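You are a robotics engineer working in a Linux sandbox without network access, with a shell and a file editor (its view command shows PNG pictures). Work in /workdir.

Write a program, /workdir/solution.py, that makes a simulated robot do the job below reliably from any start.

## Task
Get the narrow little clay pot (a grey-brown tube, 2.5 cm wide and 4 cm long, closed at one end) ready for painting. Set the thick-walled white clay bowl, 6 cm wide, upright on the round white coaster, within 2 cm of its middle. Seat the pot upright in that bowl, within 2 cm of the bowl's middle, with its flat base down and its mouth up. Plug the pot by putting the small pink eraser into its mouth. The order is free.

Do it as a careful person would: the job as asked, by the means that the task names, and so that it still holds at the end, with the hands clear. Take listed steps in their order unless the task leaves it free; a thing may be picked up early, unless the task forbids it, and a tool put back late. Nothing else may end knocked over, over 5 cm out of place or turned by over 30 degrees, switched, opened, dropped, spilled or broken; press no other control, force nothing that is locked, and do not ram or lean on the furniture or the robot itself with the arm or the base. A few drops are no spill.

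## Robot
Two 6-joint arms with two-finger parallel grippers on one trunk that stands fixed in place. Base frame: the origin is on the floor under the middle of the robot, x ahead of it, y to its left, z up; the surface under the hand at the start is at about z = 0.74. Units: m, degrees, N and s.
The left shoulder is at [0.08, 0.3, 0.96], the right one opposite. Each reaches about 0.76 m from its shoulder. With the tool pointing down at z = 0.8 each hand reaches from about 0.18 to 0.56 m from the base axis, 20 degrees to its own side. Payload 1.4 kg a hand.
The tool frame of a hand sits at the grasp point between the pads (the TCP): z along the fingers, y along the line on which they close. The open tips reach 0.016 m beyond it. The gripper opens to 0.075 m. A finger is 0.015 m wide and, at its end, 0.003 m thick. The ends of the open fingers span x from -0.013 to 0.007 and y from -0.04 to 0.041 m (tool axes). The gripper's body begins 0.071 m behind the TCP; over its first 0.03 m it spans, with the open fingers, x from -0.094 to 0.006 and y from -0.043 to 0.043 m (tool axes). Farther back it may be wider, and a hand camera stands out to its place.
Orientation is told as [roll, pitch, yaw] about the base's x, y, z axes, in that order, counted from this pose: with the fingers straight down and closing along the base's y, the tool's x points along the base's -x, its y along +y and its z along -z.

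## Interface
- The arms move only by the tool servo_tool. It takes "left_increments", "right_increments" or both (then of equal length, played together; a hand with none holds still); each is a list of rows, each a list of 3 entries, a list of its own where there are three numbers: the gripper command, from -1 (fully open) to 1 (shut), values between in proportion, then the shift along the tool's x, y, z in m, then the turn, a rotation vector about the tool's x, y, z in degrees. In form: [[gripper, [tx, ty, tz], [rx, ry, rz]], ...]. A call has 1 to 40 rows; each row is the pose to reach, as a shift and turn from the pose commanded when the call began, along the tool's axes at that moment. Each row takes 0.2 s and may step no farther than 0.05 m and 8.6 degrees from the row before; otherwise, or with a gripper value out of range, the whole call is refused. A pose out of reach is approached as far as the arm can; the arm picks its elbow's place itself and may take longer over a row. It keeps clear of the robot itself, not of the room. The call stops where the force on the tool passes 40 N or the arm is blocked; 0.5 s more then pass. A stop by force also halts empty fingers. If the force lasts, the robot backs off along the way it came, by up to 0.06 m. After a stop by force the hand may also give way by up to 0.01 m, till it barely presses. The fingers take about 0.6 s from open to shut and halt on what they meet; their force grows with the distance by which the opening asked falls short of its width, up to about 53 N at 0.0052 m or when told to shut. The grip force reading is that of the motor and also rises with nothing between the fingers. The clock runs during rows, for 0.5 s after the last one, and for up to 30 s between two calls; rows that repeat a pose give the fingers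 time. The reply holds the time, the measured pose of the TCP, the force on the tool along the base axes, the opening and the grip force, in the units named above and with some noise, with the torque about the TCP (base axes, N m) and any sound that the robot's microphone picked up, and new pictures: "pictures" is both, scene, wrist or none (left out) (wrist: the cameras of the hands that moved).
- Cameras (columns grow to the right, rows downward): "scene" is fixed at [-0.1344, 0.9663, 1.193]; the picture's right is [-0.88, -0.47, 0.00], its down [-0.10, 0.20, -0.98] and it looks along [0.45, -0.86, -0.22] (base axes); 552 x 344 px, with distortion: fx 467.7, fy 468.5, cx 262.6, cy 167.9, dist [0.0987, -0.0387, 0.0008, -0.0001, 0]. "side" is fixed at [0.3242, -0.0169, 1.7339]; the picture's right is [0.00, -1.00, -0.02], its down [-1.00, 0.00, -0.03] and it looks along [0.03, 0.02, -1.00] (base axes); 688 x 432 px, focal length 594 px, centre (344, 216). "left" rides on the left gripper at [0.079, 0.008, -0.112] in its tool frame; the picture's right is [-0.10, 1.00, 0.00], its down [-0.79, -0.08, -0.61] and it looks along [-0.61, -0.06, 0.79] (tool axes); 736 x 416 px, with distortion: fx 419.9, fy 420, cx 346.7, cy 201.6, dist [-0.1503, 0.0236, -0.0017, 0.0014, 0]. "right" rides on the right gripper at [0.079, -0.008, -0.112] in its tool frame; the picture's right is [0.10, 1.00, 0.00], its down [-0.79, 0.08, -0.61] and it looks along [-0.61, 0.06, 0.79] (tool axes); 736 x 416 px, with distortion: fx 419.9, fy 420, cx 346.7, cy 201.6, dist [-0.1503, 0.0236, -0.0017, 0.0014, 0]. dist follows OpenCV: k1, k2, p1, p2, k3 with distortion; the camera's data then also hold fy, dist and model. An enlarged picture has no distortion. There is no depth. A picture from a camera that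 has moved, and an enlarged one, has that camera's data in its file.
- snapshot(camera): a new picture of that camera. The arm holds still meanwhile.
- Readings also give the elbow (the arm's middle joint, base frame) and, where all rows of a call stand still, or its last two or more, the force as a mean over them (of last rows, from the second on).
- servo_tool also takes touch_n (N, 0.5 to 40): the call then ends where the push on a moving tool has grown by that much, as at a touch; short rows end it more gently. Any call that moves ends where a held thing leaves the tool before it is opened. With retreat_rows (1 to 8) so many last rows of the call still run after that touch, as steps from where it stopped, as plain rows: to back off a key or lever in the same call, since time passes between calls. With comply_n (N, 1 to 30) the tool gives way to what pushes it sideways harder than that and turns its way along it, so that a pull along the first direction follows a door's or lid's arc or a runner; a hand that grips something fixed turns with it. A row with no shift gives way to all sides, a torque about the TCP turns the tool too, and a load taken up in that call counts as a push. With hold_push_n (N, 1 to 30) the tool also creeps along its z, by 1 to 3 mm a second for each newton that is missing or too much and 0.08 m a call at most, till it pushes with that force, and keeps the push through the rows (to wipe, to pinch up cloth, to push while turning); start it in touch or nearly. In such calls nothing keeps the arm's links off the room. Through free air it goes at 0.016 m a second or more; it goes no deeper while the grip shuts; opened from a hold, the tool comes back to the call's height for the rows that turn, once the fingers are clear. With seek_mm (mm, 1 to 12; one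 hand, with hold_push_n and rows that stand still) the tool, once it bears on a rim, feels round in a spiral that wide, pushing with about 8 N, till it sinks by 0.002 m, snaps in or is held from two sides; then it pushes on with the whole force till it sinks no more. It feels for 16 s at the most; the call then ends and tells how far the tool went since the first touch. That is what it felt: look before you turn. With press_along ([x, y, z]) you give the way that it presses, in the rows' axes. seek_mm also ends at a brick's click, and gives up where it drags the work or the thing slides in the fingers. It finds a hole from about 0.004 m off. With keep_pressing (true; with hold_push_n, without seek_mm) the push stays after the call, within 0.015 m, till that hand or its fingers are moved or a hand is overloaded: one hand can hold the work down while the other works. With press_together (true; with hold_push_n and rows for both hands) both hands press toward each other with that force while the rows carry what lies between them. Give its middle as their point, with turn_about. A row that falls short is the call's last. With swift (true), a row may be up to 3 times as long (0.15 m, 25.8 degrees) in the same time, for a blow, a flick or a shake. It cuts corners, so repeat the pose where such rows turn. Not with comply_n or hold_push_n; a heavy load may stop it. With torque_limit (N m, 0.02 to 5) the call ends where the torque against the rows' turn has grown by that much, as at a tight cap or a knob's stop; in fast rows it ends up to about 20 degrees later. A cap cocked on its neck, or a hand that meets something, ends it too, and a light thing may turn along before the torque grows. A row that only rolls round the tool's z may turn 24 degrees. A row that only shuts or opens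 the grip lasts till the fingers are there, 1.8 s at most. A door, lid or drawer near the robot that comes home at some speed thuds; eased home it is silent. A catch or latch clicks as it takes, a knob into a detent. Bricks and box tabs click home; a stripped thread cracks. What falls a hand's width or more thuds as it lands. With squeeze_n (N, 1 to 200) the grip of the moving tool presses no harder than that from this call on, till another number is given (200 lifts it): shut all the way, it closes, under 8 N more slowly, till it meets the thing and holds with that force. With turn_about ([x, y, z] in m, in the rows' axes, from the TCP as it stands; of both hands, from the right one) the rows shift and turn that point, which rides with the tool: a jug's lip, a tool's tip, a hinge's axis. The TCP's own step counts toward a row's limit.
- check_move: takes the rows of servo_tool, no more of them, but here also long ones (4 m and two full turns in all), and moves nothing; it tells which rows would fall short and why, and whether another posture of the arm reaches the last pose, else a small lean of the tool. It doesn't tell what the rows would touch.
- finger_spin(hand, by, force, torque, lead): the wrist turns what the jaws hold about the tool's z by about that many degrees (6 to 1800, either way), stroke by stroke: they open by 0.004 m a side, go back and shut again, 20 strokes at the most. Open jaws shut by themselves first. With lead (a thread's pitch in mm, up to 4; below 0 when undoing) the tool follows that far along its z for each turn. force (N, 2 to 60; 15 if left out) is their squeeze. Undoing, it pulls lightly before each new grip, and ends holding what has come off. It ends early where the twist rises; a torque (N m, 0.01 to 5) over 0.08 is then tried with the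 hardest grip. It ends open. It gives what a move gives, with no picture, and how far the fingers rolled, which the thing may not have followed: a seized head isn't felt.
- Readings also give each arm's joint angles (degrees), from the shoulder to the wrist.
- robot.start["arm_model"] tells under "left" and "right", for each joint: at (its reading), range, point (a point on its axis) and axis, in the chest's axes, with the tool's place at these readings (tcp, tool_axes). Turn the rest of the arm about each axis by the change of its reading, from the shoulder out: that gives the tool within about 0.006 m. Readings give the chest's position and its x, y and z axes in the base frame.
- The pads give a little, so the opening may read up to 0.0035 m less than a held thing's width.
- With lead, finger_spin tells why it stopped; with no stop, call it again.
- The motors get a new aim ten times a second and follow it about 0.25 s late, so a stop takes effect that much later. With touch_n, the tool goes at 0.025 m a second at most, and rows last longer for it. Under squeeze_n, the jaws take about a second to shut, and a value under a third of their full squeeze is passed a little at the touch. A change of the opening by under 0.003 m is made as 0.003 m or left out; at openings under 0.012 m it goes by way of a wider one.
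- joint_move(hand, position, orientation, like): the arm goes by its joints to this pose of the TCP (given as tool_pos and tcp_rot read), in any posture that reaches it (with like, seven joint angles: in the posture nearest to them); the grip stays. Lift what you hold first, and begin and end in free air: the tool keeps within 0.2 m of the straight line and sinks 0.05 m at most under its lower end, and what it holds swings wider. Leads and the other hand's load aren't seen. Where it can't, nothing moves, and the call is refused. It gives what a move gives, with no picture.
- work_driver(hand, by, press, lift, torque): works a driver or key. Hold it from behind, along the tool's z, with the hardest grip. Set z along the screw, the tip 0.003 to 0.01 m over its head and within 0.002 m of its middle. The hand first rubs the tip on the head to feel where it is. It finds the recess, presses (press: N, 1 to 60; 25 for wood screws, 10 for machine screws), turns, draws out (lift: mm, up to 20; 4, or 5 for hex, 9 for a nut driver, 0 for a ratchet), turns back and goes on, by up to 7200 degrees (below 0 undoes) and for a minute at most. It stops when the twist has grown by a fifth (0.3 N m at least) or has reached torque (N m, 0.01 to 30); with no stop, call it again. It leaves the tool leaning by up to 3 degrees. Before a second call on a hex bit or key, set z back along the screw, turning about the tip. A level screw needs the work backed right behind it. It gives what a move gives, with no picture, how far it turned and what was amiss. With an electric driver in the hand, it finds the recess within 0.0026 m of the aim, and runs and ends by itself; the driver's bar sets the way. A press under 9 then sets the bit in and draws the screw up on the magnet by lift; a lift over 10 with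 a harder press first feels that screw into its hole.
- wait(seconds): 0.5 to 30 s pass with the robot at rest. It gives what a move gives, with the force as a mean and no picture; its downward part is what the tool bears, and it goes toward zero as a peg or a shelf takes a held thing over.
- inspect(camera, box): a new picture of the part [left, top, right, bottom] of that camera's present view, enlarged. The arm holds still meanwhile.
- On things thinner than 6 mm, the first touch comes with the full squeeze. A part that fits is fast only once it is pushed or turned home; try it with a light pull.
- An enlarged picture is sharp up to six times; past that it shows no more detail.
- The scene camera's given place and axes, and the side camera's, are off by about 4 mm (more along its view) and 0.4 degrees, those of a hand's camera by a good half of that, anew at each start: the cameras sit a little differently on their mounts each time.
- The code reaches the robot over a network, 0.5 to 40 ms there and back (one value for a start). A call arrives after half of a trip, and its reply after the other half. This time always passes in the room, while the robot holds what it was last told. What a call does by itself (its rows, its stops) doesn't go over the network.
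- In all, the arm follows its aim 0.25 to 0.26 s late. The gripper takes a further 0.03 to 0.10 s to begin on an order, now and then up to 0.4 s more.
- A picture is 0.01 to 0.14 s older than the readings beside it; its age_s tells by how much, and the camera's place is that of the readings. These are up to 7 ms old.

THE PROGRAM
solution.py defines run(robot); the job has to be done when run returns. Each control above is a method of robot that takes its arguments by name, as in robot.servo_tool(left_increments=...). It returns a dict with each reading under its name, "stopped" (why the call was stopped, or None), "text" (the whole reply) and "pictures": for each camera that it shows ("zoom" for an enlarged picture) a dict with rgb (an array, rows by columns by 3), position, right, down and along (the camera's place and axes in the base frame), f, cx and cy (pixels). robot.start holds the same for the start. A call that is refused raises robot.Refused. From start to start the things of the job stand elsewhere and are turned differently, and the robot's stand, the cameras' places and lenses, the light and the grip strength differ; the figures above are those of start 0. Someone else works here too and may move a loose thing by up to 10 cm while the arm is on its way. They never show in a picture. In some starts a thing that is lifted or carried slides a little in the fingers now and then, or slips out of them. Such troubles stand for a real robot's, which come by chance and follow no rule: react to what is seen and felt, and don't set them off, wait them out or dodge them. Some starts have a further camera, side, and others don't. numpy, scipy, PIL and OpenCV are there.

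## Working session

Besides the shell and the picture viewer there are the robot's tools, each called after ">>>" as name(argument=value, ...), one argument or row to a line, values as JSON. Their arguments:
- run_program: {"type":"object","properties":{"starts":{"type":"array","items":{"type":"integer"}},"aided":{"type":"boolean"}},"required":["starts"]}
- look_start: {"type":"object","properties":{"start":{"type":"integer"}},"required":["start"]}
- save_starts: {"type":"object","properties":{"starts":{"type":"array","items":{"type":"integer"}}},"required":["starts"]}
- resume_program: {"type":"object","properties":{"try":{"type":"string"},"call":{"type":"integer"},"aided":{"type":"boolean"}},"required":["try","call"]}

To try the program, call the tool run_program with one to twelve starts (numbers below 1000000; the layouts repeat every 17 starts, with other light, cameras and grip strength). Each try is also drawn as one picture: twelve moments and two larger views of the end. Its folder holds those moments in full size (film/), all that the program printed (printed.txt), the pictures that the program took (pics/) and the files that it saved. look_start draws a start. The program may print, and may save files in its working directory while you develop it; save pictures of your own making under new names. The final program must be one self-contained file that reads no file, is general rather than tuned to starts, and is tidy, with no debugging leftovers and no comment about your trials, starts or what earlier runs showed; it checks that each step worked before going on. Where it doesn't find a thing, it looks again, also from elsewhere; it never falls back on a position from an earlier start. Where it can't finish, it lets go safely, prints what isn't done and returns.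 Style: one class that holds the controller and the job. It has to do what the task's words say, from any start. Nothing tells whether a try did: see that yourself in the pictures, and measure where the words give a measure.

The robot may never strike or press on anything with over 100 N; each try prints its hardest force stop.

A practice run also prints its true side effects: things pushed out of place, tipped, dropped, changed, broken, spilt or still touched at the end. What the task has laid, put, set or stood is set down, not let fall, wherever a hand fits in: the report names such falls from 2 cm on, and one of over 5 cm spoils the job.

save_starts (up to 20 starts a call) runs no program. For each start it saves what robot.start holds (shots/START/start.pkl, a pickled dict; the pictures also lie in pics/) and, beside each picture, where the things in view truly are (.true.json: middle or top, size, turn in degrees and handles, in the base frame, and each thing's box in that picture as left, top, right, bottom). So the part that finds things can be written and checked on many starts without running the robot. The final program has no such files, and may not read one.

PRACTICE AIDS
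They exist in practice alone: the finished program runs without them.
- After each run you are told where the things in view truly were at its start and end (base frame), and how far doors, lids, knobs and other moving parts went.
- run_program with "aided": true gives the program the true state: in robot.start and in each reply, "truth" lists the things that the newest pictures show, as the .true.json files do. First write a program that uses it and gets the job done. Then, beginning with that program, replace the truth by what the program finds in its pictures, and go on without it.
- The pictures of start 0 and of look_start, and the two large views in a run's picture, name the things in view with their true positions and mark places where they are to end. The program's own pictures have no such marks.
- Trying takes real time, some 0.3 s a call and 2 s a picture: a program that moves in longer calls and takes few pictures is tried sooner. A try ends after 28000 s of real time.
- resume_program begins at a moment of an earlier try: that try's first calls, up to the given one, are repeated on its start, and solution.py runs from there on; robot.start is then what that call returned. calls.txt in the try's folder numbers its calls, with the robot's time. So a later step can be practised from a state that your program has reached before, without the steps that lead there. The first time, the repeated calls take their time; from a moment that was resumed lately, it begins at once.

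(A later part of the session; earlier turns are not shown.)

```bash
cd /workdir && cat src/f_move.py
```

```text
    # ------------------------------------------------------------ moving

    def note(self, reply):
        if "left_tool_pos" in reply:
            self.reading = reply
        return reply

    def way(self, hand, start, end):
        """Joint angles along a straight line between poses as read, turning as the joints would."""
        arm, share = self.arms[hand], np.linspace(0, 1, 25)[:, None]
        first, last = inverse(arm, *start)[0], inverse(arm, *end)[0]
        R = forward(arm, first + share * (last - first))[1]
        return np.clip(inverse(arm, start[0] + share * (end[0] - start[0]), R, LEAST_BEND)[0], *arm.limits.T)

    def drive(self, paths, step, rests=1):
        """Take the arms along joint paths, at so many metres a row.

        A joint sticks until its aim leads it by its play, so the aims lead by that much."""
        aims, senses, lengths = {}, {}, []
        for hand, q in paths.items():
            arm = self.arms[hand]
            senses[hand] = np.clip(np.gradient(q, axis=0) * len(q) / STILL, -1, 1)
            led = np.clip(q + arm.bias + senses[hand] * PLAY, *arm.limits.T)
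            aims[hand] = np.vstack([arm.aim, led])
            p, R = forward(arm, aims[hand])[:2]
            lengths += [np.linalg.norm(np.diff(p, axis=0), axis=1) / step,
                        np.linalg.norm(np.diff(R, axis=0), axis=(1, 2)) / np.radians(8)]
        along = np.r_[0, np.cumsum(np.max(lengths, axis=0) + 1e-6)]
        marks = np.linspace(0, along[-1], int(along[-1]) + 2)[1:]
        for part in np.array_split(marks, len(marks) // 34 + 1):
            rows = {hand + "_increments": self.rows(hand, interp1d(along, aims[hand], axis=0)(
                np.r_[part, [part[-1]] * rests])) for hand in paths}
            reply = self.note(self.robot.servo_tool(**rows, pictures="none"))
            trouble = reply["stopped"] or "out of reach" * ("out of reach" in reply["text"])
            for hand in paths if trouble else []:
                self.arms[hand].aim, self.arms[hand].doubt = self.joints(hand), np.full(6, 5.0)
            self.check_hold()
            require(not trouble, f"a move fell short: {trouble}")
        for hand, q in paths.items():
            self.learn_friction(self.arms[hand], q[-1] - q[0], q[-1] - self.joints(hand), senses[hand][-1])

    @staticmethod
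    def learn_friction(arm, asked, lack, senses):
        """Joints that stayed stuck get more lead for a while; the others tell where the aims truly are."""
        moved = np.abs(senses) == 1
        stuck = moved & (senses * lack > 0.6 * np.abs(asked))
        gain = (moved & ~stuck) * arm.doubt / (arm.doubt + 1)
        arm.aim = arm.aim - gain * (lack + arm.bias - SAG)
        arm.doubt = (1 - gain) * arm.doubt + 0.002
        boost = senses * np.minimum(0.4 * np.abs(lack) + STILL, 5 * STILL)
        arm.bias = np.where(stuck, arm.bias + boost, SAG + 0.7 * (arm.bias - SAG))

    def rows(self, hand, aims):
        """Rows of servo_tool for a series of joint aims, the last of which is kept in mind."""
        arm = self.arms[hand]
        (here, axes), (p, R) = forward(arm, arm.aim)[:2], forward(arm, aims)[:2]
        arm.aim = aims[-1]
        return [[self.grips[hand], shift.tolist(), turning.tolist()] for shift, turning
                in zip((p - here) @ axes, np.degrees(rotation_vector(axes.T @ R)))]

    def glide(self, goals, step=0.03, rests=1):
        """Move the hands straight to true poses."""
        self.drive({hand: self.way(hand, read_tool(self.reading, hand), self.as_read(hand, *goal))
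                    for hand, goal in goals.items()}, step, rests)

    def nudge(self, hand, p, R, step=0.01):
        """A short move to a true pose, by only those joints that help more than they jitter."""
        q, (here, axes) = self.joints(hand), self.tool(hand)
        wanted = CARE * np.r_[p - here, rotation_vector(R @ axes.T)]
        effects = CARE[:, None] * jacobian(self.arms[hand], q) * JOINT_CHOICES[:, None]
        moves = np.linalg.pinv(effects) @ wanted
        costs = ((apply(effects, moves) - wanted) ** 2).sum(1) + 0.7 * ((effects * JITTER) ** 2).sum((1, 2))
        self.drive({hand: np.linspace(q, q + moves[costs.argmin()], 2)}, step, rests=0)

    def settle(self, hand, p, R, tolerance=0.001, step=0.01):
        """Move to a true pose nearby, and correct until the readings are within a tolerance of it."""
        if np.linalg.norm(p - self.tool(hand)[0]) > 0.012:
            self.glide({hand: (p, R)}, step, rests=0)
        for leeway in np.linspace(1, 2, 6):
            here, axes = self.tool(hand)
            if np.linalg.norm(CARE * np.r_[p - here, rotation_vector(R @ axes.T)]) < leeway * tolerance:
                break
            self.nudge(hand, p, R, step)

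    def relax(self, hand):
        """Put the aims in the middle of the joints' play, where the arm holds still."""
        self.drive({hand: np.array([self.joints(hand)] * 2)}, 0.02, rests=0)

    def check_hold(self):
        if self.held is not None and self.opening(self.held.hand) < self.held.width - 0.006:
            name, self.held = self.held.name, None
            raise RuntimeError(f"the {name} slipped from the fingers")

    def set_fingers(self, hand, opening, **options):
        self.relax(hand)
        self.grips[hand] = float(np.clip(1 - 2 * opening / FULL_OPENING, -1, 1))
        rows = [[self.grips[hand], [0, 0, 0], [0, 0, 0]]] * 3
        self.note(self.robot.servo_tool(**{hand + "_increments": rows}, pictures="none", **options))

    def sink(self, hand, p, R, way_up, depth):
        """Go down a line, to at most a depth past a true pose, until something bears the hand.

        Returns how far it stays short of that pose."""
        height, stalls = (self.tool(hand)[0] - p) @ way_up, 0
        while height > 0.001 - depth and stalls < (3 if height > 0.0015 else 1):
            self.nudge(hand, p + max(height - 0.003, -depth) * way_up, R, 0.006)
            before, height = height, (self.tool(hand)[0] - p) @ way_up
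            stalls += before - height < 0.0008
        self.arms[hand].bias = SAG
        return height

    def raise_hand(self, hand, rise, step=0.01):
        p, R = self.tool(hand)
        self.glide({hand: (p + rise * UP, R)}, step)

    def arm_points(self, hand, p, R):
        """Points on a hand and along its forearm, at true poses of the tool."""
        arm = self.arms[hand]
        joints = forward(arm, inverse(arm, p, R)[0])[2]
        forearm = np.linspace(joints[..., 2, :], joints[..., 3, :], 20, axis=-2)
        return np.concatenate([p[..., None, :] + hand_points(self.opening(hand))[0] @ np.swapaxes(R, -1, -2),
                               forearm], -2)

    def obstacles(self, hand):
        """The relief, with the other arm as a tall block, and with wherever a lost thing may be."""
        points = self.arm_points(self.other(hand), *self.tool(self.other(hand)))
        block = np.zeros(self.clutter.shape)
        np.maximum.at(block, cell_index(points), points[:, 2] - TABLE + 0.1)
        relief = np.maximum(self.relief(), widen(block, 0.016))
        for name in self.lost & set(self.things):
            relief = np.maximum(relief, widen(heights_of(name, self.things[name]), 0.1))
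        return relief

    def travel(self, hand, p, R):
        """Bring a hand to a true pose: up, across and down, as low as clears all on the way."""
        clear = clearance(self.obstacles(hand))
        points, margins = hand_points(self.opening(hand))
        if self.holds(hand):
            load = hull_points(self.held.name, self.held.grip)
            points, margins = np.vstack([points, load]), np.r_[margins, np.zeros(len(load))]
        start, axes = self.tool(hand)
        best = None
        for height in np.arange(min(start[2], p[2]), max(start[2], p[2], 0.99) + 0.01, 0.01):
            first, last = (np.r_[place[:2], max(place[2], height)] for place in (start, p))
            q = self.way(hand, self.as_read(hand, first, axes), self.as_read(hand, last, R))
            places, turns = self.as_true(hand, *forward(self.arms[hand], q)[:2])
            gap = (clear(places[:, None] + points @ np.swapaxes(turns, 1, 2)) - margins).min()
            if best is None or gap > best[0] + 0.002:
                best = gap, first, last
            if gap > WIDE_BERTH:
                break
        _, first, last = best
        for leg in [(first, axes)] * int(first[2] > start[2]) + [(last, R)] + [(p, R)] * int(last[2] > p[2]):
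            self.glide({hand: leg}, 0.02 if self.holds(hand) else 0.03)

    def park(self, hand):
        goal = np.array([0.33, 0.34 if hand == "left" else -0.34, 0.98])
        if np.linalg.norm(self.tool(hand)[0] - goal) > 0.03:
            self.travel(hand, goal, DOWN)

    # ------------------------------------------------------------ planning

    def room(self, hand, p, R):
        """Degrees to the nearest joint limit at true poses."""
        room = inverse(self.arms[hand], p, R)[1]
        near = room > -8
        room[near] = inverse(self.arms[hand], *self.as_read(hand, p[near], R[near]))[1]
        return room

    def rate(self, hand, name, p, R, clear):
        """How well the hand can take or leave a thing at these poses: 1 with ease, under 0 not."""
        score = np.full(p.shape[:-1], -1.0)
        good = (R[..., 2, 2] < -0.3) & (np.abs(R[..., 2, 1]) < 0.3)
        score[good] = np.minimum(self.room(hand, p[good], R[good]),
                                 self.room(hand, p[good] + HOVER * UP, R[good]) + 2) / 10
        good = score > 0.2
        score[~good] = -1
        points, margins = hand_points(gaping(name))
        tips = hand_points(2 * radius_of(name) + 0.004)[0]
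        tips = tips[tips[:, 2] > 0.005]
        points, margins = np.vstack([points, tips]), np.r_[margins, np.zeros(len(tips))]
        gaps = (clear(p[good][:, None] + points @ np.swapaxes(R[good], 1, 2)) - margins).min(1)
        reach, R = score[good], R[good]
        forward_way = unit((p[good] - self.arms[hand].points[0]) * [1, 1, 0])
        awkward = np.linalg.norm(R[:, :, 1] - np.cross(UP, forward_way), axis=1)
        score[good] = (np.minimum(reach, gaps / 0.008).clip(-1, 1) + 0.06 * reach.clip(0, 2) + 4 * gaps
                       - 0.05 * awkward - 0.4 * np.abs(R[:, 2, 1]) - 0.3 * (1 + R[:, 2, 2])
                       - 0.3 * R[:, 2, 0].clip(0))
        for place, axes in self.failed_grasps:
            alike = (np.einsum("kij,ij->k", R, axes) - 2.7).clip(0) / 0.3
            score[good] -= 0.1 * alike * (np.linalg.norm(p[good] - place, axis=1) < 0.03)
        return score

    def clearance_for(self, name, coming=0):
        """Clearance from all but a thing. The fingers may come close to the rim that it goes into."""
        relief = self.relief(name)
        if name == "eraser":
            relief = np.maximum(self.relief(name, "pot"), heights_of("pot", self.things["pot"]) - 0.006)
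        if name == "bowl":
            relief = self.relief(name, "coaster")
        return clearance(np.maximum(relief, coming))

    def stops(self, name, start):
        """Poses on the table in which a thing may be left for a while, each with a cost."""
        axes = [UP] + [turn(UP, a)[:, 0] for a in np.radians(np.arange(0, 360, 30))
                       if name in LONG and not is_upright(start)]
        taken = [(middle(other, pose), extent(other) + 0.1 * (other in self.lost))
                 for other, pose in self.things.items() if other != name] + [(p, 0.03) for p in self.shunned]
        stops = []
        for spot, cost in self.spots:
            gap = min(apart(spot, place[:2]) - size for place, size in taken) - extent(name)
            cost = (0.1 + 0.05 * cost + 8 * max(0.035 - gap, 0) * (name != "eraser")
                    + 0.2 * apart(spot, start.p[:2]) + 0.2 * apart(spot, self.things["coaster"].p[:2]))
            stops += [(resting(name, spot, axis), cost) for axis in axes if gap > 0.012]
        return stops

    def plan(self, name, goal, direct=True, coming=0):
        """The first carry of the best way to bring a thing to its goal, by way of the table if need be.

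        The relief that is coming will be in the way by the time of the last carry."""
        grips, start = nominal_grips(name), self.things[name]
        now, later = self.clearance_for(name), self.clearance_for(name, coming)

        def ratings(pose, clear):
            return np.array([self.rate(hand, name, *tool_poses(grips, pose), clear).max(-1) for hand in HANDS])

        def chain(first, rest):
            return np.minimum(first, rest) + 0.08 * rest.clip(0)

        taking, ending = ratings(start, now), ratings(goal, later)
        ending[:, 1:] = -1
        value = chain(ratings(start, later), ending) - 9 * (not direct or not is_upright(start, 45))
        options = [(value.max(), value, goal)]
        stops = self.stops(name, start)
        if value.max() < 0.77 and stops:
            stops, costs = zip(*stops)
            upright = np.array([is_upright(stop) for stop in stops])[:, None, None, None]
            again = np.array([ratings(stop, later) for stop in stops])
            askew = [np.roll(again, steps, -1) - 0.12 * abs(steps) for steps in range(-2, 3)]
            leaving = np.where(upright & (name in LONG), np.max(askew, axis=0), again)
            onward = np.where(upright, np.minimum(again, ending), -9)
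            for carries in range(1, 4):
                arriving = np.minimum(leaving, onward.max((1, 2, 3), keepdims=True))
                arriving -= np.reshape(costs, upright.shape)
                options += [(value.max() - 0.15 * carries, value, stop)
                            for value, stop in zip(chain(taking, arriving), stops)]
                onward = np.minimum(again, arriving.max(0))
        _, value, place = max(options, key=lambda option: option[0])
        require(value.max() > -0.75, f"no way was found to take the {name}")
        hand, *which = np.unravel_index((value + 0.02 * taking).argmax(), value.shape)
        grip = make_pose(grips.p[tuple(which)], grips.axis[tuple(which)])
        p, R = tool_poses(grip, start)
        return Record(name=name, hand=HANDS[hand], grip=grip, value=value.max(),
                      R=R[self.rate(HANDS[hand], name, p, R, now).argmax()],
                      stop=None if place is goal else place)

    def outlook(self, hand, target, beside=None):
        """A pose from which a hand's camera sees a place well, and across another line of sight."""
        shoulder = self.arms[hand].points[0]
        bearing = np.degrees(np.arctan2(*(target - shoulder)[1::-1]))
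        yaw, pitch, distance = (a.ravel() for a in np.meshgrid(
            np.arange(-70, 71, 10), np.arange(-10, 46, 5), np.arange(0.19, 0.45, 0.025)))
        R = tool_axes(bearing + yaw, pitch)
        eyes = target - distance[:, None] * (R @ SIGHT)
        p = eyes - R @ CAMERA
        good = self.room(hand, p, R) > 4
        p, R, eyes, distance = p[good], R[good], eyes[good], distance[good]
        points, margins = hand_points(self.opening(hand))
        gaps = (clearance(self.obstacles(hand))(p[:, None] + points @ np.swapaxes(R, 1, 2)) - margins).min(1)
        marks = target + box_corners((-0.008, -0.008, -0.004), (0.008, 0.008, 0.004))
        parts = [faces(corners) for corners in self.hand_corners(self.other(hand))]
        seen = (over_relief(eyes[:, None], marks, self.clutter)
                & ~blocked(parts, eyes[:, None], marks, 0.0)).mean(1)
        sight = unit(target - eyes)
        worker = KDTree(self.arm_points(self.other(hand), *self.tool(self.other(hand))))
        elbow_room = worker.query(self.arm_points(hand, p, R)[:, ::4], distance_upper_bound=0.2)[0].min(1)
        score = 2 * seen - 1.5 * distance - 9 * (gaps < WIDE_BERTH) - 9 * (elbow_room < ARMS_APART)
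        if beside is None:
            score -= sight[:, 2]
        else:
            across = np.abs(np.cross(unit(sight * [1, 1, 0]), unit(beside * [1, 1, 0]))[:, 2])
            score += np.minimum(across, 0.85) - 2 * np.abs(sight[:, 2] + 0.5)
        if not len(score) or score.max() < -4:
            return None
        return p[score.argmax()], R[score.argmax()]
```

```bash
cd /workdir && cat src/g_job.py
```

```text
    # ------------------------------------------------------------ carrying

    def pick(self, plan):
        """Take a thing as planned, and lift it."""
        name, hand = plan.name, plan.hand

        def grasp_pose():
            pose = self.things[name]
            axes = turn_onto(plan.R @ plan.grip.axis, pose.axis) @ plan.R
            return pose.p - axes @ plan.grip.p, axes

        self.park(self.other(hand))
        self.set_fingers(hand, gaping(name))
        p, R = grasp_pose()
        self.failed_grasps.append((p, R))
        self.travel(hand, p + HOVER * UP, R)
        for rise in (HOVER, 0.018, 0):
            for _ in range(3):
                self.settle(hand, p + rise * UP, R, 0.0012 + 0.1 * rise)
                view, = self.look([hand], middle(name, self.things[name]))
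                spread = loose(0.002, 0.0005 if view.located else 0.0015, 0.7, 4)
                require(self.refit(name, [view], spread, may_hide=True), f"the {name} was not where it had been")
                p, R = grasp_pose()
                miss = np.abs(p + rise * UP - self.tool(hand)[0]).max()
                if miss < 0.002 + 0.1 * rise:
                    break
            require(miss < 0.005 + 0.1 * rise, f"the fingers did not get to the {name}")
        self.set_fingers(hand, 0, squeeze_n=SQUEEZE)
        require(abs(self.opening(hand) - 2 * radius_of(name) + 0.002) < 0.006, f"the {name} was missed")
        self.failed_grasps, self.last_seen[name] = [], self.things.pop(name)
        grip = in_tool(self.last_seen[name], *self.tool(hand))
        centre, axis = middle(name, grip) * [1, 0, 1], unit(grip.axis * [1, 0, 1])
        self.held = Record(name=name, hand=hand, width=self.opening(hand), plan=plan, tries=0,
                           grip=make_pose(centre - axis * height_of(name) / 2, axis))
        self.raise_hand(hand, 0.02)

    def measure_held(self, own, observer=None):
        """The true pose of the held thing, which may have slid in the fingers; None if unseen."""
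        name, hand = self.held.name, self.held.hand
        p, R = self.tool(hand)
        views = [own] + [observer] * (observer is not None and own.located)
        sliding = block_diag(R, R) @ np.diag([0.002, 0.0007, 0.002, 0.02, 0.09 if name in LONG else 0.03, 0.02])
        relief, expected = self.relief(), self.held_pose()
        fit = fit_thing(name, expected, views, sliding, relief)
        if fit.share < FOUND[name] + 0.15:
            pads = p + R @ [PAD_MIDDLE, 0, 0.009]
            for swing in turn(R[:, 1], np.radians([0, -18, 18])):
                for drop in (0.0, 0.005):
                    guess = make_pose(pads + swing @ (expected.p - pads) - drop * UP, swing @ expected.axis)
                    other = fit_thing(name, guess, views, sliding, relief)
                    fit = other if other.share > fit.share + 0.05 else fit
        if fit.share < FOUND[name]:
            return None
        self.held.grip = in_tool(fit.pose, p, R)
        if observer is not None and not own.located:
            seen = fit_thing(name, fit.pose, [observer], loose(0.003, 0.003, 1.5), relief)
            if seen.share > FOUND[name] and seen.count > 15:
                return seen.pose
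        return fit.pose

    def free_length(self):
        """How much of the held thing, from its base, is clear of the fingers."""
        corners = np.vstack(hand_parts(self.opening(self.held.hand))[:6])
        return ((corners[corners[:, 2] > 0] - self.held.grip.p) @ self.held.grip.axis).min()

    def leaving(self, place, support, clear):
        """The best pose of the tool for having the held thing at a place, with its score."""
        name, hand, grip = self.held.name, self.held.hand, self.held.grip
        may_tilt = support is None and name in LONG and is_upright(place)
        tilts = np.radians([0, -5, 5, -10, 10, -14, 14] if may_tilt else [0, -3, 3])
        grips = Record(p=grip.p + 0 * tilts[:, None], axis=turn([0, 1, 0], tilts) @ grip.axis)
        p, R = tool_poses(grips, place)
        score = self.rate(hand, name, p, R, clear) - 1.4 * np.abs(tilts)[:, None]
        score += 0.01 * np.einsum("...ij,ij->...", R, self.tool(hand)[1])
        best = np.unravel_index(score.argmax(), score.shape)
        return Record(place=place, support=support, p=p[best], R=R[best], score=score[best])

    def is_ready_for(self, name):
        """Whether the held thing can go onto its support now."""
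        if self.lost:
            return False
        if name == "eraser":
            return is_standing(self.things["pot"]) and LEAST_ENTRY + 0.001 < self.free_length() < 0.0155
        return name == "bowl" or self.is_seated("bowl", "coaster")

    def destination(self):
        """Where the held thing goes: as planned if that still works, else to the handiest free place."""
        name, plan = self.held.name, self.held.plan
        clear = self.clearance_for(name)
        way = None
        if plan.stop is None and self.held.tries < 3 and self.is_ready_for(name):
            way = self.leaving(self.seat(SUPPORTS[name]), SUPPORTS[name], clear)
        elif plan.stop is not None and self.held.tries == 0:
            way = self.leaving(plan.stop, None, clear)
        if way is not None and way.score > min(plan.value, 0.4) - 0.3:
            return way
        ways = [(self.leaving(stop, None, clear), cost + 0.3 * (not is_upright(stop)))
                for stop, cost in self.stops(name, self.held_pose())]
        require(ways, f"no free place was found for the {name}")
        way, _ = max(ways, key=lambda option: option[0].score - option[1])
        require(way.score > -0.35, f"no place in reach was found for the {name}")
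        return way

    def line_up(self, place, support, target):
        """Bring the held thing, as both cameras see it, just over its place.

        Returns the pose of the tool, and of the thing, for when it is down."""
        name, hand = self.held.name, self.held.hand
        near, gap = ENTRY[support] + 0.004, ENTRY[support] + 0.022
        for leeway in np.linspace(0.7, 2.7, 9).clip(1):
            own, observer = self.look([hand, self.other(hand)], target)
            pose = self.measure_held(own, observer)
            require(pose is not None or support is None, f"the {name} could not be made out in the fingers")
            pose = pose or self.held_pose()
            if support is None:
                low = pose.p[2] - hull_points(name, pose)[:, 2].min()
                down, way_up = make_pose(np.r_[place.p[:2], TABLE + low], pose.axis), UP
            else:
                spread = loose(0.002, 0.0007, 1.5 if support == "pot" else 0.5)
                require(self.refit(support, [own] * own.located + [observer], spread),
                        f"the {support} was not where it had been")
                down = self.seat(support)
                way_up = down.axis
            p, R = self.tool(hand)
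            askew = degrees_between(pose.axis, down.axis) > (1 if gap > near else 2.5)
            turning = turn_onto(pose.axis, down.axis) if askew else np.eye(3)
            p, R = down.p + turning @ (p - pose.p), turning @ R
            height = (pose.p - down.p) @ way_up
            aside = apart(pose.p, down.p + height * way_up)
            if aside < leeway * AIM[support] and height < near + 0.003:
                return p, R, down
            if aside < 0.006 or support is None:
                gap = near
            self.settle(hand, p + gap * way_up, R, min(0.7 * AIM[support], 0.002), 0.006)
        raise RuntimeError(f"the {name} could not be lined up with its place")

    def lower(self, way, target):
        """Lower the held thing until its place bears it. Returns its pose there."""
        p, R, down = self.line_up(way.place, way.support, target)
        short = self.sink(self.held.hand, p, R, down.axis if way.support else UP, 0.0005)
        if short > (0.004 if self.held.name in LONG else 0.009):
            self.shunned += [down.p] * (way.support is None)
            raise RuntimeError(f"something was in the way of the {self.held.name}")
        return down

    def insert(self, target):
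        """Bring the eraser into the pot's mouth, lifting it off again whenever it catches on the rim."""
        hand, self.pressed = self.held.hand, False
        for _ in range(6):
            p, R, down = self.line_up(None, "pot", target)
            free = self.free_length()
            require(free > LEAST_ENTRY, "the eraser is held too low to go into the pot")
            entry = ENTRY["pot"] - self.sink(hand, p, R, down.axis, free - ENTRY["pot"] - 0.0005)
            if entry > min(LEAST_ENTRY, free - 0.002):
                return down
            self.settle(hand, p + (ENTRY["pot"] + 0.005) * down.axis, R, 0.0015)
        raise RuntimeError("the eraser kept catching on the rim of the pot")

    def put(self):
        """Set the held thing down, on its support or on the table, and see how it rests."""
        name, hand = self.held.name, self.held.hand
        self.park(self.other(hand))
        self.measure_held(*self.look([hand], middle(name, self.held_pose())))
        way = self.destination()
        self.held.tries += 1
        self.travel(hand, way.p + (ENTRY[way.support] + 0.022) * UP, way.R)
        target = way.place.p + (ENTRY[way.support] + 0.007) * UP
        outlook = self.outlook(self.other(hand), target, way.R @ SIGHT)
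        if outlook is not None:
            self.travel(self.other(hand), *outlook)
        down = self.insert(target) if way.support == "pot" else self.lower(way, target)
        self.things[name] = make_pose(down.p, UP if way.support is None and is_upright(down) else down.axis)
        self.let_go()
        self.verify(name, way.support)

    def let_go(self):
        name, hand = self.held.name, self.held.hand
        self.held = None
        self.set_fingers(hand, gaping(name))
        self.raise_hand(hand, HOVER)

    def verify(self, name, support):
        """See that a thing rests where it was left, and what is under it too."""
        name = "pot" if support == "pot" else name
        pose = self.things[name]
        views = self.look(HANDS, middle(name, pose))
        guesses = [pose] + tilted(pose, 11, 6) if support == "bowl" else []
        require(self.refit(name, views, loose(0.002, 0.002, 4, 5), guesses), f"the {name} did not stay in place")
        for under in {"coaster": ["coaster"], "bowl": ["bowl", "coaster"]}.get(support, []):
            require(self.refit(under, views, loose(0.002, 0.001, 0.5)), f"the {under} did not stay in place")
        if support == "pot" or name == "plugged pot":
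            self.check_plug(views)
            require(not self.missing(), "the eraser did not stay in the pot")
        if support == "bowl":
            pot = self.things[self.pot]
            level = pot.p + LEVEL_OFFSET * unit(pot.axis * [1, 1, 0])
            self.level_offset = (level - self.things["bowl"].p) * [1, 1, 0] - 0.0004 * UP
            self.seatings += 1

    def press_plug(self):
        """Push the eraser deeper into the pot with the tips of the shut fingers."""
        plan = self.plan("eraser", self.things["eraser"])
        pot, hand, R = self.things["pot"], plan.hand, plan.R
        tips = np.array(FINGER_PARTS[0]) * [1, 0, 1] @ R.T
        p = on_axis(pot, FLUSH - 0.004) - tips[(tips @ pot.axis).argmin()]
        self.park(self.other(hand))
        self.travel(hand, p + HOVER * pot.axis, R)
        require(self.refit("pot", self.look([hand], on_axis(pot, 0.03)), loose(0.002, 0.0005, 0.5)),
                "the pot was not where it had been")
        p += self.things["pot"].p - pot.p
        self.set_fingers(hand, 0)
        self.settle(hand, p + 0.016 * pot.axis, R)
        self.sink(hand, p, R, pot.axis, 0)
        self.pressed = True
        self.raise_hand(hand, HOVER)
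        self.set_fingers(hand, FULL_OPENING)
        self.verify("eraser", "pot")

    # ------------------------------------------------------------ the job

    def seat(self, support):
        """The pose in which the next thing belongs on a support."""
        pose = self.things[support]
        if support == "pot":
            return make_pose(on_axis(pose, height_of("pot") - ENTRY["pot"]), pose.axis)
        return make_pose(on_axis(pose, floor_of(support)) + self.level_offset * (support == "bowl"))

    def is_seated(self, name, support):
        if name not in self.things or support not in self.things:
            return False
        pose, seat = self.things[name], self.seat(support)
        if name == "eraser":
            return apart(pose.p, seat.p) < 0.003 and pose.p[2] < seat.p[2] + 0.006 and is_upright(pose, 15)
        return (apart(pose.p, self.things[support].p) < 0.012 and abs(pose.p[2] - seat.p[2]) < 0.005
                and is_upright(pose, np.clip(5 + self.seatings, 6.5, 13)))

    def undone(self):
        steps = {"the pot is not plugged with the eraser": self.pot == "plugged pot",
                 "the bowl is not on the coaster": self.is_seated("bowl", "coaster"),
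                 "the pot is not upright in the bowl": self.is_seated(self.pot, "bowl")}
        return [step for step, done in steps.items() if not done]

    def next_carry(self):
        """The pot is stood on the table and plugged there, where it is steady; then comes the stack."""
        pot, bowl = self.things[self.pot], self.seat("coaster")
        bowl_set = self.is_seated("bowl", "coaster")
        if self.pot == "plugged pot" and bowl_set:
            return self.plan(self.pot, self.seat("bowl"))
        standing = is_standing(pot)
        bowl = self.things["bowl"] if bowl_set else bowl
        if self.pot == "pot" or not standing:
            plan = self.plan(self.pot, make_pose(on_axis(bowl, floor_of("bowl"))), standing, heights_of("bowl", bowl))
            if plan.stop is not None:
                return plan
        name = "eraser" if self.pot == "pot" else "bowl"
        return self.plan(name, self.seat(SUPPORTS[name]))

    def withdraw(self):
        """After a trouble, open the hands that hold nothing and lift both clear."""
        for hand in HANDS:
            if self.tool(hand)[0][2] < TABLE + 0.12:
                if not self.holds(hand) and self.grips[hand] == 1:
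                    self.set_fingers(hand, min(self.opening(hand) + 0.015, FULL_OPENING))
                self.raise_hand(hand, 0.03 if self.holds(hand) else HOVER)

    def set_down(self):
        """Lower what is held onto the table, where it is or else where it was taken, and let go."""
        name, hand = self.held.name, self.held.hand
        places = [self.held_pose().p] + [spot for spot, _ in self.spots]
        occupied = widen(self.relief(), radius_of(name) + 0.025) > 0.008
        place = min(places, key=lambda place: look_up(occupied, place) + apart(place[:2], places[0][:2]))
        p, R = self.tool(hand)
        p = p + np.r_[place[:2] - places[0][:2], TABLE - hull_points(name, self.held_pose())[:, 2].min()]
        self.travel(hand, p + 0.025 * UP, R)
        self.sink(hand, p, R, UP, 0.004)
        self.let_go()

    def work(self):
        """Find the things and do what is left of the job. What is held is put down first."""
        self.withdraw()
        for _ in range(MOST_STEPS):
            if self.held is not None:
                self.put()
            elif not self.surveyed:
                self.survey()
            elif not self.undone():
                return
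            elif self.is_seated("eraser", "pot") and not self.pressed:
                self.press_plug()
            else:
                self.pick(self.next_carry())

    def attempt(self, step, *arguments):
        try:
            step(*arguments)
        except (RuntimeError, self.robot.Refused) as trouble:
            print("Trouble:", trouble)
            self.surveyed = False
            return False
        return True

    def run(self):
        for _ in range(MOST_TROUBLES):
            if self.attempt(self.work):
                break
        if self.held is not None and not self.attempt(self.set_down) and self.held is not None:
            self.attempt(self.let_go)
        for hand in HANDS:
            self.attempt(self.park, hand)
        print("Not done: " + "; ".join(self.undone()) if self.undone() else "Done.")


def run(robot):
    PotJob(robot).run()
```

```bash
cd /workdir && cat src/e_see.py
```

```text
    # ------------------------------------------------------------ where the hands truly are

    def joints(self, hand):
        return inverse(self.arms[hand], *read_tool(self.reading, hand))[0]

    def opening(self, hand):
        return self.reading[hand + "_grip_width"]

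    def error_at(self, hand, q):
        """The shift and turn from read to true tool pose that the pictures predict at q."""
        learnt = self.errors.get(hand)
        if learnt is None:
            return np.zeros(q.shape[:-1] + (6,))
        local = (local_error(q, learnt.q) * learnt.weights).sum(-2)
        return error_modes(self.arms[hand], q) @ learnt.modes + local

    def learn_errors(self):
        for hand in HANDS:
            views = [view for view in self.views if view.hand == hand]
            errors = np.concatenate([reading_error(view)[0] for view in views])
            weights = np.linalg.solve(error_covariance(views), errors)
            self.errors[hand] = Record(q=np.array([view.q for view in views]),
                                       weights=weights.reshape(-1, 6),
                                       modes=np.concatenate([view.modes for view in views]).T @ weights)

    def error_of(self, hand, p, R):
        return self.error_at(hand, inverse(self.arms[hand], p, R)[0])

    def as_true(self, hand, p, R):
        """The true pose of the fingers when the tool is read at this pose."""
        error = self.error_of(hand, p, R)
        R = turn_by(error[..., 3:]) @ R
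        return p + error[..., :3] + R @ self.seats[hand], R

    def as_read(self, hand, p, R):
        """What the readings will say when the fingers truly have this pose."""
        read = p, R
        for _ in range(3 if p.ndim == 1 else 1):
            error = self.error_of(hand, *read)
            read = p - error[..., :3] - R @ self.seats[hand], turn_by(-error[..., 3:]) @ R
        return read

    def tool(self, hand):
        return self.as_true(hand, *read_tool(self.reading, hand))

    def holds(self, hand):
        return self.held is not None and self.held.hand == hand

    def held_pose(self):
        return in_base(self.held.grip, *self.tool(self.held.hand))

    def hand_corners(self, hand):
        p, R = self.tool(hand)
        return [p + part @ R.T for part in hand_parts(self.opening(hand))]

    # ------------------------------------------------------------ pictures

    def mask(self, view):
        """Note what the two hands, and a thing that they hold, hide in a view."""
        own, other = self.hand_corners(view.hand)[:-3], self.hand_corners(self.other(view.hand))
        held = [] if self.held is None else [hull_points(self.held.name, self.held_pose())]
        view.parts = [faces(corners) for corners in own + other]
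        view.free = mask_parts(view, own + held, 0.0035) & mask_parts(view, other, 0.012)

    def new_view(self, picture, hand):
        """A hand camera's picture, placed as well as is known before matching it."""
        view = make_view(picture, self.opening(hand))
        view.hand, view.q, view.tool = hand, self.joints(hand), read_tool(self.reading, hand)
        if view.opening > FULL_OPENING - 0.003:
            seat, share = fit_fingers(view, *view.tool)
            if share > 0.65:
                self.seat_fits[hand].append(seat)
                self.seats[hand] = np.median(self.seat_fits[hand], axis=0)
        view.modes = error_modes(self.arms[hand], view.q)
        view.read_p, view.read_R, view.located = view.p, view.R, False
        error = self.error_at(hand, view.q)
        view.R = turn_by(error[3:]) @ view.R
        view.p = view.tool[0] + error[:3] + turn_by(error[3:]) @ (view.p - view.tool[0])
        self.mask(view)
        return view

    def locate(self, new, passes):
        """Fix the poses of new views by the table, in passes of (pitch, reach), and keep them."""
        views, first, matches = self.views + new, len(self.views), {}
        for pitch, reach in passes:
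            covers = np.array([table_cover(view, 0.008, pitch) for view in views])
            for j in range(first, len(views)):
                shared = (covers[:j] & covers[j]).sum((1, 2))
                order = [i for i in np.argsort(-shared) if shared[i] > 40]
                same = [i for i in order if views[i].hand == views[j].hand]
                for i in same[:4] + [i for i in order if i not in same][:2]:
                    cells = np.argwhere(covers[i] & covers[j])
                    low, high = AREA[0] + 0.008 * (cells.min(0) - 1), AREA[0] + 0.008 * (cells.max(0) + 1)
                    match = match_table(*(flatten(views[k], pitch, low, high) for k in (i, j)),
                                        int(reach / pitch))
                    if match is not None:
                        matches[i, j] = match
            adjust_views(views, first, matches, (27, 9, 3, 1, 1) if reach > 0.01 else (4, 1, 1))
            matches = {(i, j): match for (i, j), match in matches.items()
                       if match_misfit(views[i], views[j], match) < 1.5 * match.pitch}
        for j, view in enumerate(new, first):
            view.located = sum(len(match.rays[0]) for pair, match in matches.items() if j in pair) >= 30
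        self.views += [changed(view, rgb=None, valid=None) for view in new if view.located or not first]
        self.learn_errors()

    def enlarge(self, view, picture, target):
        """The part of a camera's view around a place, enlarged; or the view, if it is that close."""
        pixel, depth = project(view, target)
        size = np.array(picture["rgb"].shape[1::-1])
        half = size / 2 * np.clip(0.1 * view.f / depth / size[1], 1 / 6, 1)
        if half[1] > 0.3 * size[1]:
            return view
        centre = np.clip(pixel - view.centre + (picture["cx"], picture["cy"]), half, size - half)
        box = np.r_[centre - half, centre + half].astype(int).tolist()
        return make_view(self.robot.inspect(camera=view.hand, box=box)["pictures"]["zoom"])

    def look(self, hands, target):
        """Close views of a place by the cameras of these hands, with the cameras' true poses."""
        self.note(self.robot.wait(seconds=0.5))
        pictures = [self.robot.snapshot(camera=hand)["pictures"][hand] for hand in hands]
        views = [self.new_view(picture, hand) for picture, hand in zip(pictures, hands)]
        zooms = [self.enlarge(view, picture, target) for view, picture in zip(views, pictures)]
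        for k, (picture, hand, zoom) in enumerate(zip(pictures, hands, zooms)):
            view = views[k]
            self.locate([view], CLOSE_PASSES)
            if not view.located:
                view = self.new_view(picture, hand)
            self.mask(view)
            views[k] = changed(view, rgb=zoom.rgb, valid=zoom.valid, f=zoom.f, centre=zoom.centre)
        return views

    # ------------------------------------------------------------ finding the things

    def relief(self, *without):
        """The heights of all that is on the table, but for the things named."""
        return np.maximum(self.clutter, self.relief_of_things(*without))

    def relief_of_things(self, *without):
        return np.max([0 * self.clutter] + [heights_of(name, pose) for name, pose in self.things.items()
                                            if name not in without], axis=0)

    def tour(self, shift):
        """Views of the whole table, by both hands."""
        views = []
        for k, (*place, yaw, pitch) in enumerate(TOUR):
            goals = {hand: (np.add(place, shift) * [1, side, 1], tool_axes(side * yaw, pitch))
                     for hand, side in zip(HANDS, (1, -1))}
            for hand in HANDS:
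                if k == 0:
                    self.travel(hand, *goals[hand])
                self.grips[hand] = 1.0 if 0 < k < len(TOUR) - 1 else -1.0
            self.glide(goals, rests=4)
            for hand in HANDS:
                picture = self.note(self.robot.snapshot(camera=hand))["pictures"][hand]
                views.append(self.new_view(picture, hand))
        self.locate(views, SURVEY_PASSES)
        return views

    def survey(self):
        """Measure the relief of the table and find the things, from elsewhere if one is missing."""
        self.last_seen.update(self.things)
        for shift in TOUR_SHIFTS:
            views = self.tour(shift)
            typical, greatest = measure_relief(views)
            self.clutter, self.spots = cautious(greatest), plain_spots(views, typical, 20)
            self.things = {}
            for name in ("bowl", "coaster", self.pot, "eraser"):
                if name in self.missing() and self.find(name, views, np.nan_to_num(typical)) and name in POTS:
                    self.check_plug(views)
            for name, pose in self.things.items():
                self.erase(name, pose)
            if not self.missing():
                self.measure_perch(views)
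                self.lost, self.surveyed = set(), True
                return
        raise RuntimeError("could not find the " + " and the ".join(self.missing()))

    def missing(self):
        wanted = ["bowl", "coaster", self.pot] + ["eraser"] * (self.pot == "pot")
        return [name for name in wanted if name not in self.things]

    def erase(self, name, pose):
        """Take a thing out of the clutter, with its blurred border but without its neighbours."""
        top = hull_points(name, pose)[:, 2].max() - TABLE
        near = footprint(name, pose, 0.012) & (self.clutter < top + 0.008)
        neighbours = widen(np.where(near, 0, self.clutter), 0.01) * ~footprint(name, pose, 0.002)
        self.clutter = np.where(near, np.minimum(self.clutter, neighbours), self.clutter)

    def guesses(self, name, heights):
        """Poses in which a thing may be, each with a spread and with how unlikely it is."""
        flat, perched = loose(0.003, 0.001, 1.5, 10), loose(0.004, 0.002, 8, 10)
        guesses = [(self.last_seen[name], flat, 0.1)] if name in self.last_seen else []
        under = np.zeros(heights.shape)
        if name in LONG and "coaster" in self.things:
            under = heights_of("coaster", self.things["coaster"])
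        poses = likely_poses(name, heights - under, [UP], 5)
        if name in LONG:
            poses += likely_poses(name, heights - under, turn(UP, np.radians(np.arange(0, 180, 15)))[:, :, 0], 5)
            poses += [(resting(name, middle(name, pose), -pose.axis), cost + 0.15 * is_upright(pose))
                      for pose, cost in poses if name == "pot" or not is_upright(pose)]
        guesses += [(make_pose(pose.p + look_up(under, middle(name, pose)) * UP, pose.axis), flat, cost)
                    for pose, cost in poses]
        if name == "bowl" and self.last_seen:
            stack = np.where(heights > 0.032, 0.012, heights - floor_of("coaster"))
            guesses += [(make_pose(pose.p + floor_of("coaster") * UP), flat, cost)
                        for pose, cost in likely_poses(name, stack, [UP], 3)]
        if name == "coaster" and "bowl" in self.things:
            guesses += [(resting(name, self.things["bowl"].p + step), flat, 0.2)
                        for step in 0.008 * np.array([[0, 0, 0], [1, 0, 0], [-1, 0, 0], [0, 1, 0], [0, -1, 0]])]
        support = "bowl" if name in POTS else SUPPORTS.get(name)
        if name in LONG and support in self.things:
            seat = self.seat(support)
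            if look_up(widen(heights, 0.01), seat.p) > seat.p[2] - TABLE + 0.018:
                guesses += [(seat, perched, 0.2)] + [(pose, perched, 0.25) for pose in tilted(seat, 22, 6)]
                guesses += [(make_pose(pose.p + 0.01 * UP - 0.4 * height_of(name) * pose.axis * [1, 1, 0],
                                       pose.axis), perched, 0.3)
                            for degrees in (50, 75) for pose in tilted(seat, degrees, 8)]
        return guesses

    def find(self, name, views, heights):
        """Look for a thing in the views of a survey; False if it is not seen."""
        best, best_value = None, 0.0
        for pose, spread, cost in self.guesses(name, heights):
            relief = np.where(footprint(name, pose, 0.008), np.minimum(self.relief_of_things(), heights), heights)
            seeing = best_views(views, name, pose, relief, 6)
            fit = fit_thing(name, pose, seeing, spread, relief, 0.0006)
            if name in self.last_seen:
                cost += min(3 * max(apart(fit.pose.p, self.last_seen[name].p) - 0.13, 0), 0.2)
            if fit.share > FOUND[name] and fit.share - cost > best_value:
                if name != "eraser" or is_pink(seeing, middle(name, fit.pose)):
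                    best, best_value = fit.pose, fit.share - cost
        if best is not None:
            self.things[name] = best
        return best is not None

    def footing(self, name, pose):
        """The level pose on the table or on the coaster that is close to a pose; None if there is none."""
        centre = middle(name, pose)
        level = resting(name, centre, unit(pose.axis * ([0, 0, 1] if abs(pose.axis[2]) > 0.7 else [1, 1, 0])))
        if name != "coaster" and "coaster" in self.things and apart(centre, self.things["coaster"].p) < 0.02:
            level.p[2] += floor_of("coaster")
        close = abs(middle(name, level)[2] - centre[2]) < 0.003
        return level if close and (name not in LONG or degrees_between(level.axis, pose.axis) < 7) else None

    def measure_perch(self, views):
        """A bowl that is higher than its footing lies on something, and will be tilted."""
        bowl = self.things["bowl"]
        if self.footing("bowl", bowl) is None:
            guesses = [make_pose(middle("bowl", bowl) - pose.axis * height_of("bowl") / 2, pose.axis)
                       for pose in [bowl] + tilted(bowl, 18, 6)]
            self.refit("bowl", best_views(views, "bowl", bowl, self.relief("bowl"), 6),
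                       loose(0.003, 0.002, 6, 10), guesses)

    def refit(self, name, views, spread, guesses=(), may_hide=False):
        """Measure a thing that stands or lies somewhere anew; False if it is not where it was.

        One that may hide behind the others keeps its pose if it does."""
        if self.held is not None:
            held = faces(hull_points(self.held.name, self.held_pose()))
            views = [changed(view, parts=view.parts + [held]) for view in views]
        relief, pose = self.relief(name), self.things[name]
        fit = max((fit_thing(name, guess, views, spread, relief)
                   for guess in guesses or [self.footing(name, pose) or pose]), key=lambda fit: fit.share)
        if fit.count < 15 and may_hide:
            return True
        if fit.share < CONFIRMED[name] + 0.1 and name in LONG:
            leaning = fit_thing(name, pose, views, loose(0.003, 0.002, 5, 5), relief)
            fit = leaning if leaning.share > fit.share + 0.08 else fit
        if fit.share < self.needed[name] or fit.count < 15:
            self.needed[name] = max(self.needed[name] - 0.04, FOUND[name])
            self.lost.add(name)
            return False
        self.things[name] = fit.pose
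        return True

    def check_plug(self, views):
        """Note whether the eraser is well in the pot. If it stands high there, it stays a thing of its own."""
        self.things.pop("eraser", None)
        pot = self.things[self.pot]
        relief = np.where(footprint("pot", pot, 0.008), 0, self.relief())
        facing = mouth_views(pot, views, relief)
        if not facing or "eraser" not in self.last_seen:
            return
        top = plug_top(pot, facing, relief)
        plugged = top is not None and (self.pot == "plugged pot" or top < FLUSH + 0.006 * self.pressed)
        del self.things[self.pot]
        self.pot = "plugged pot" if plugged else "pot"
        self.things[self.pot] = self.last_seen[self.pot] = pot
        if top is not None and self.pot == "pot":
            self.things["eraser"] = make_pose(on_axis(pot, top - height_of("eraser")), pot.axis)
            if not self.refit("eraser", views, loose(0.001, 0.002, 4)):
                del self.things["eraser"]
```

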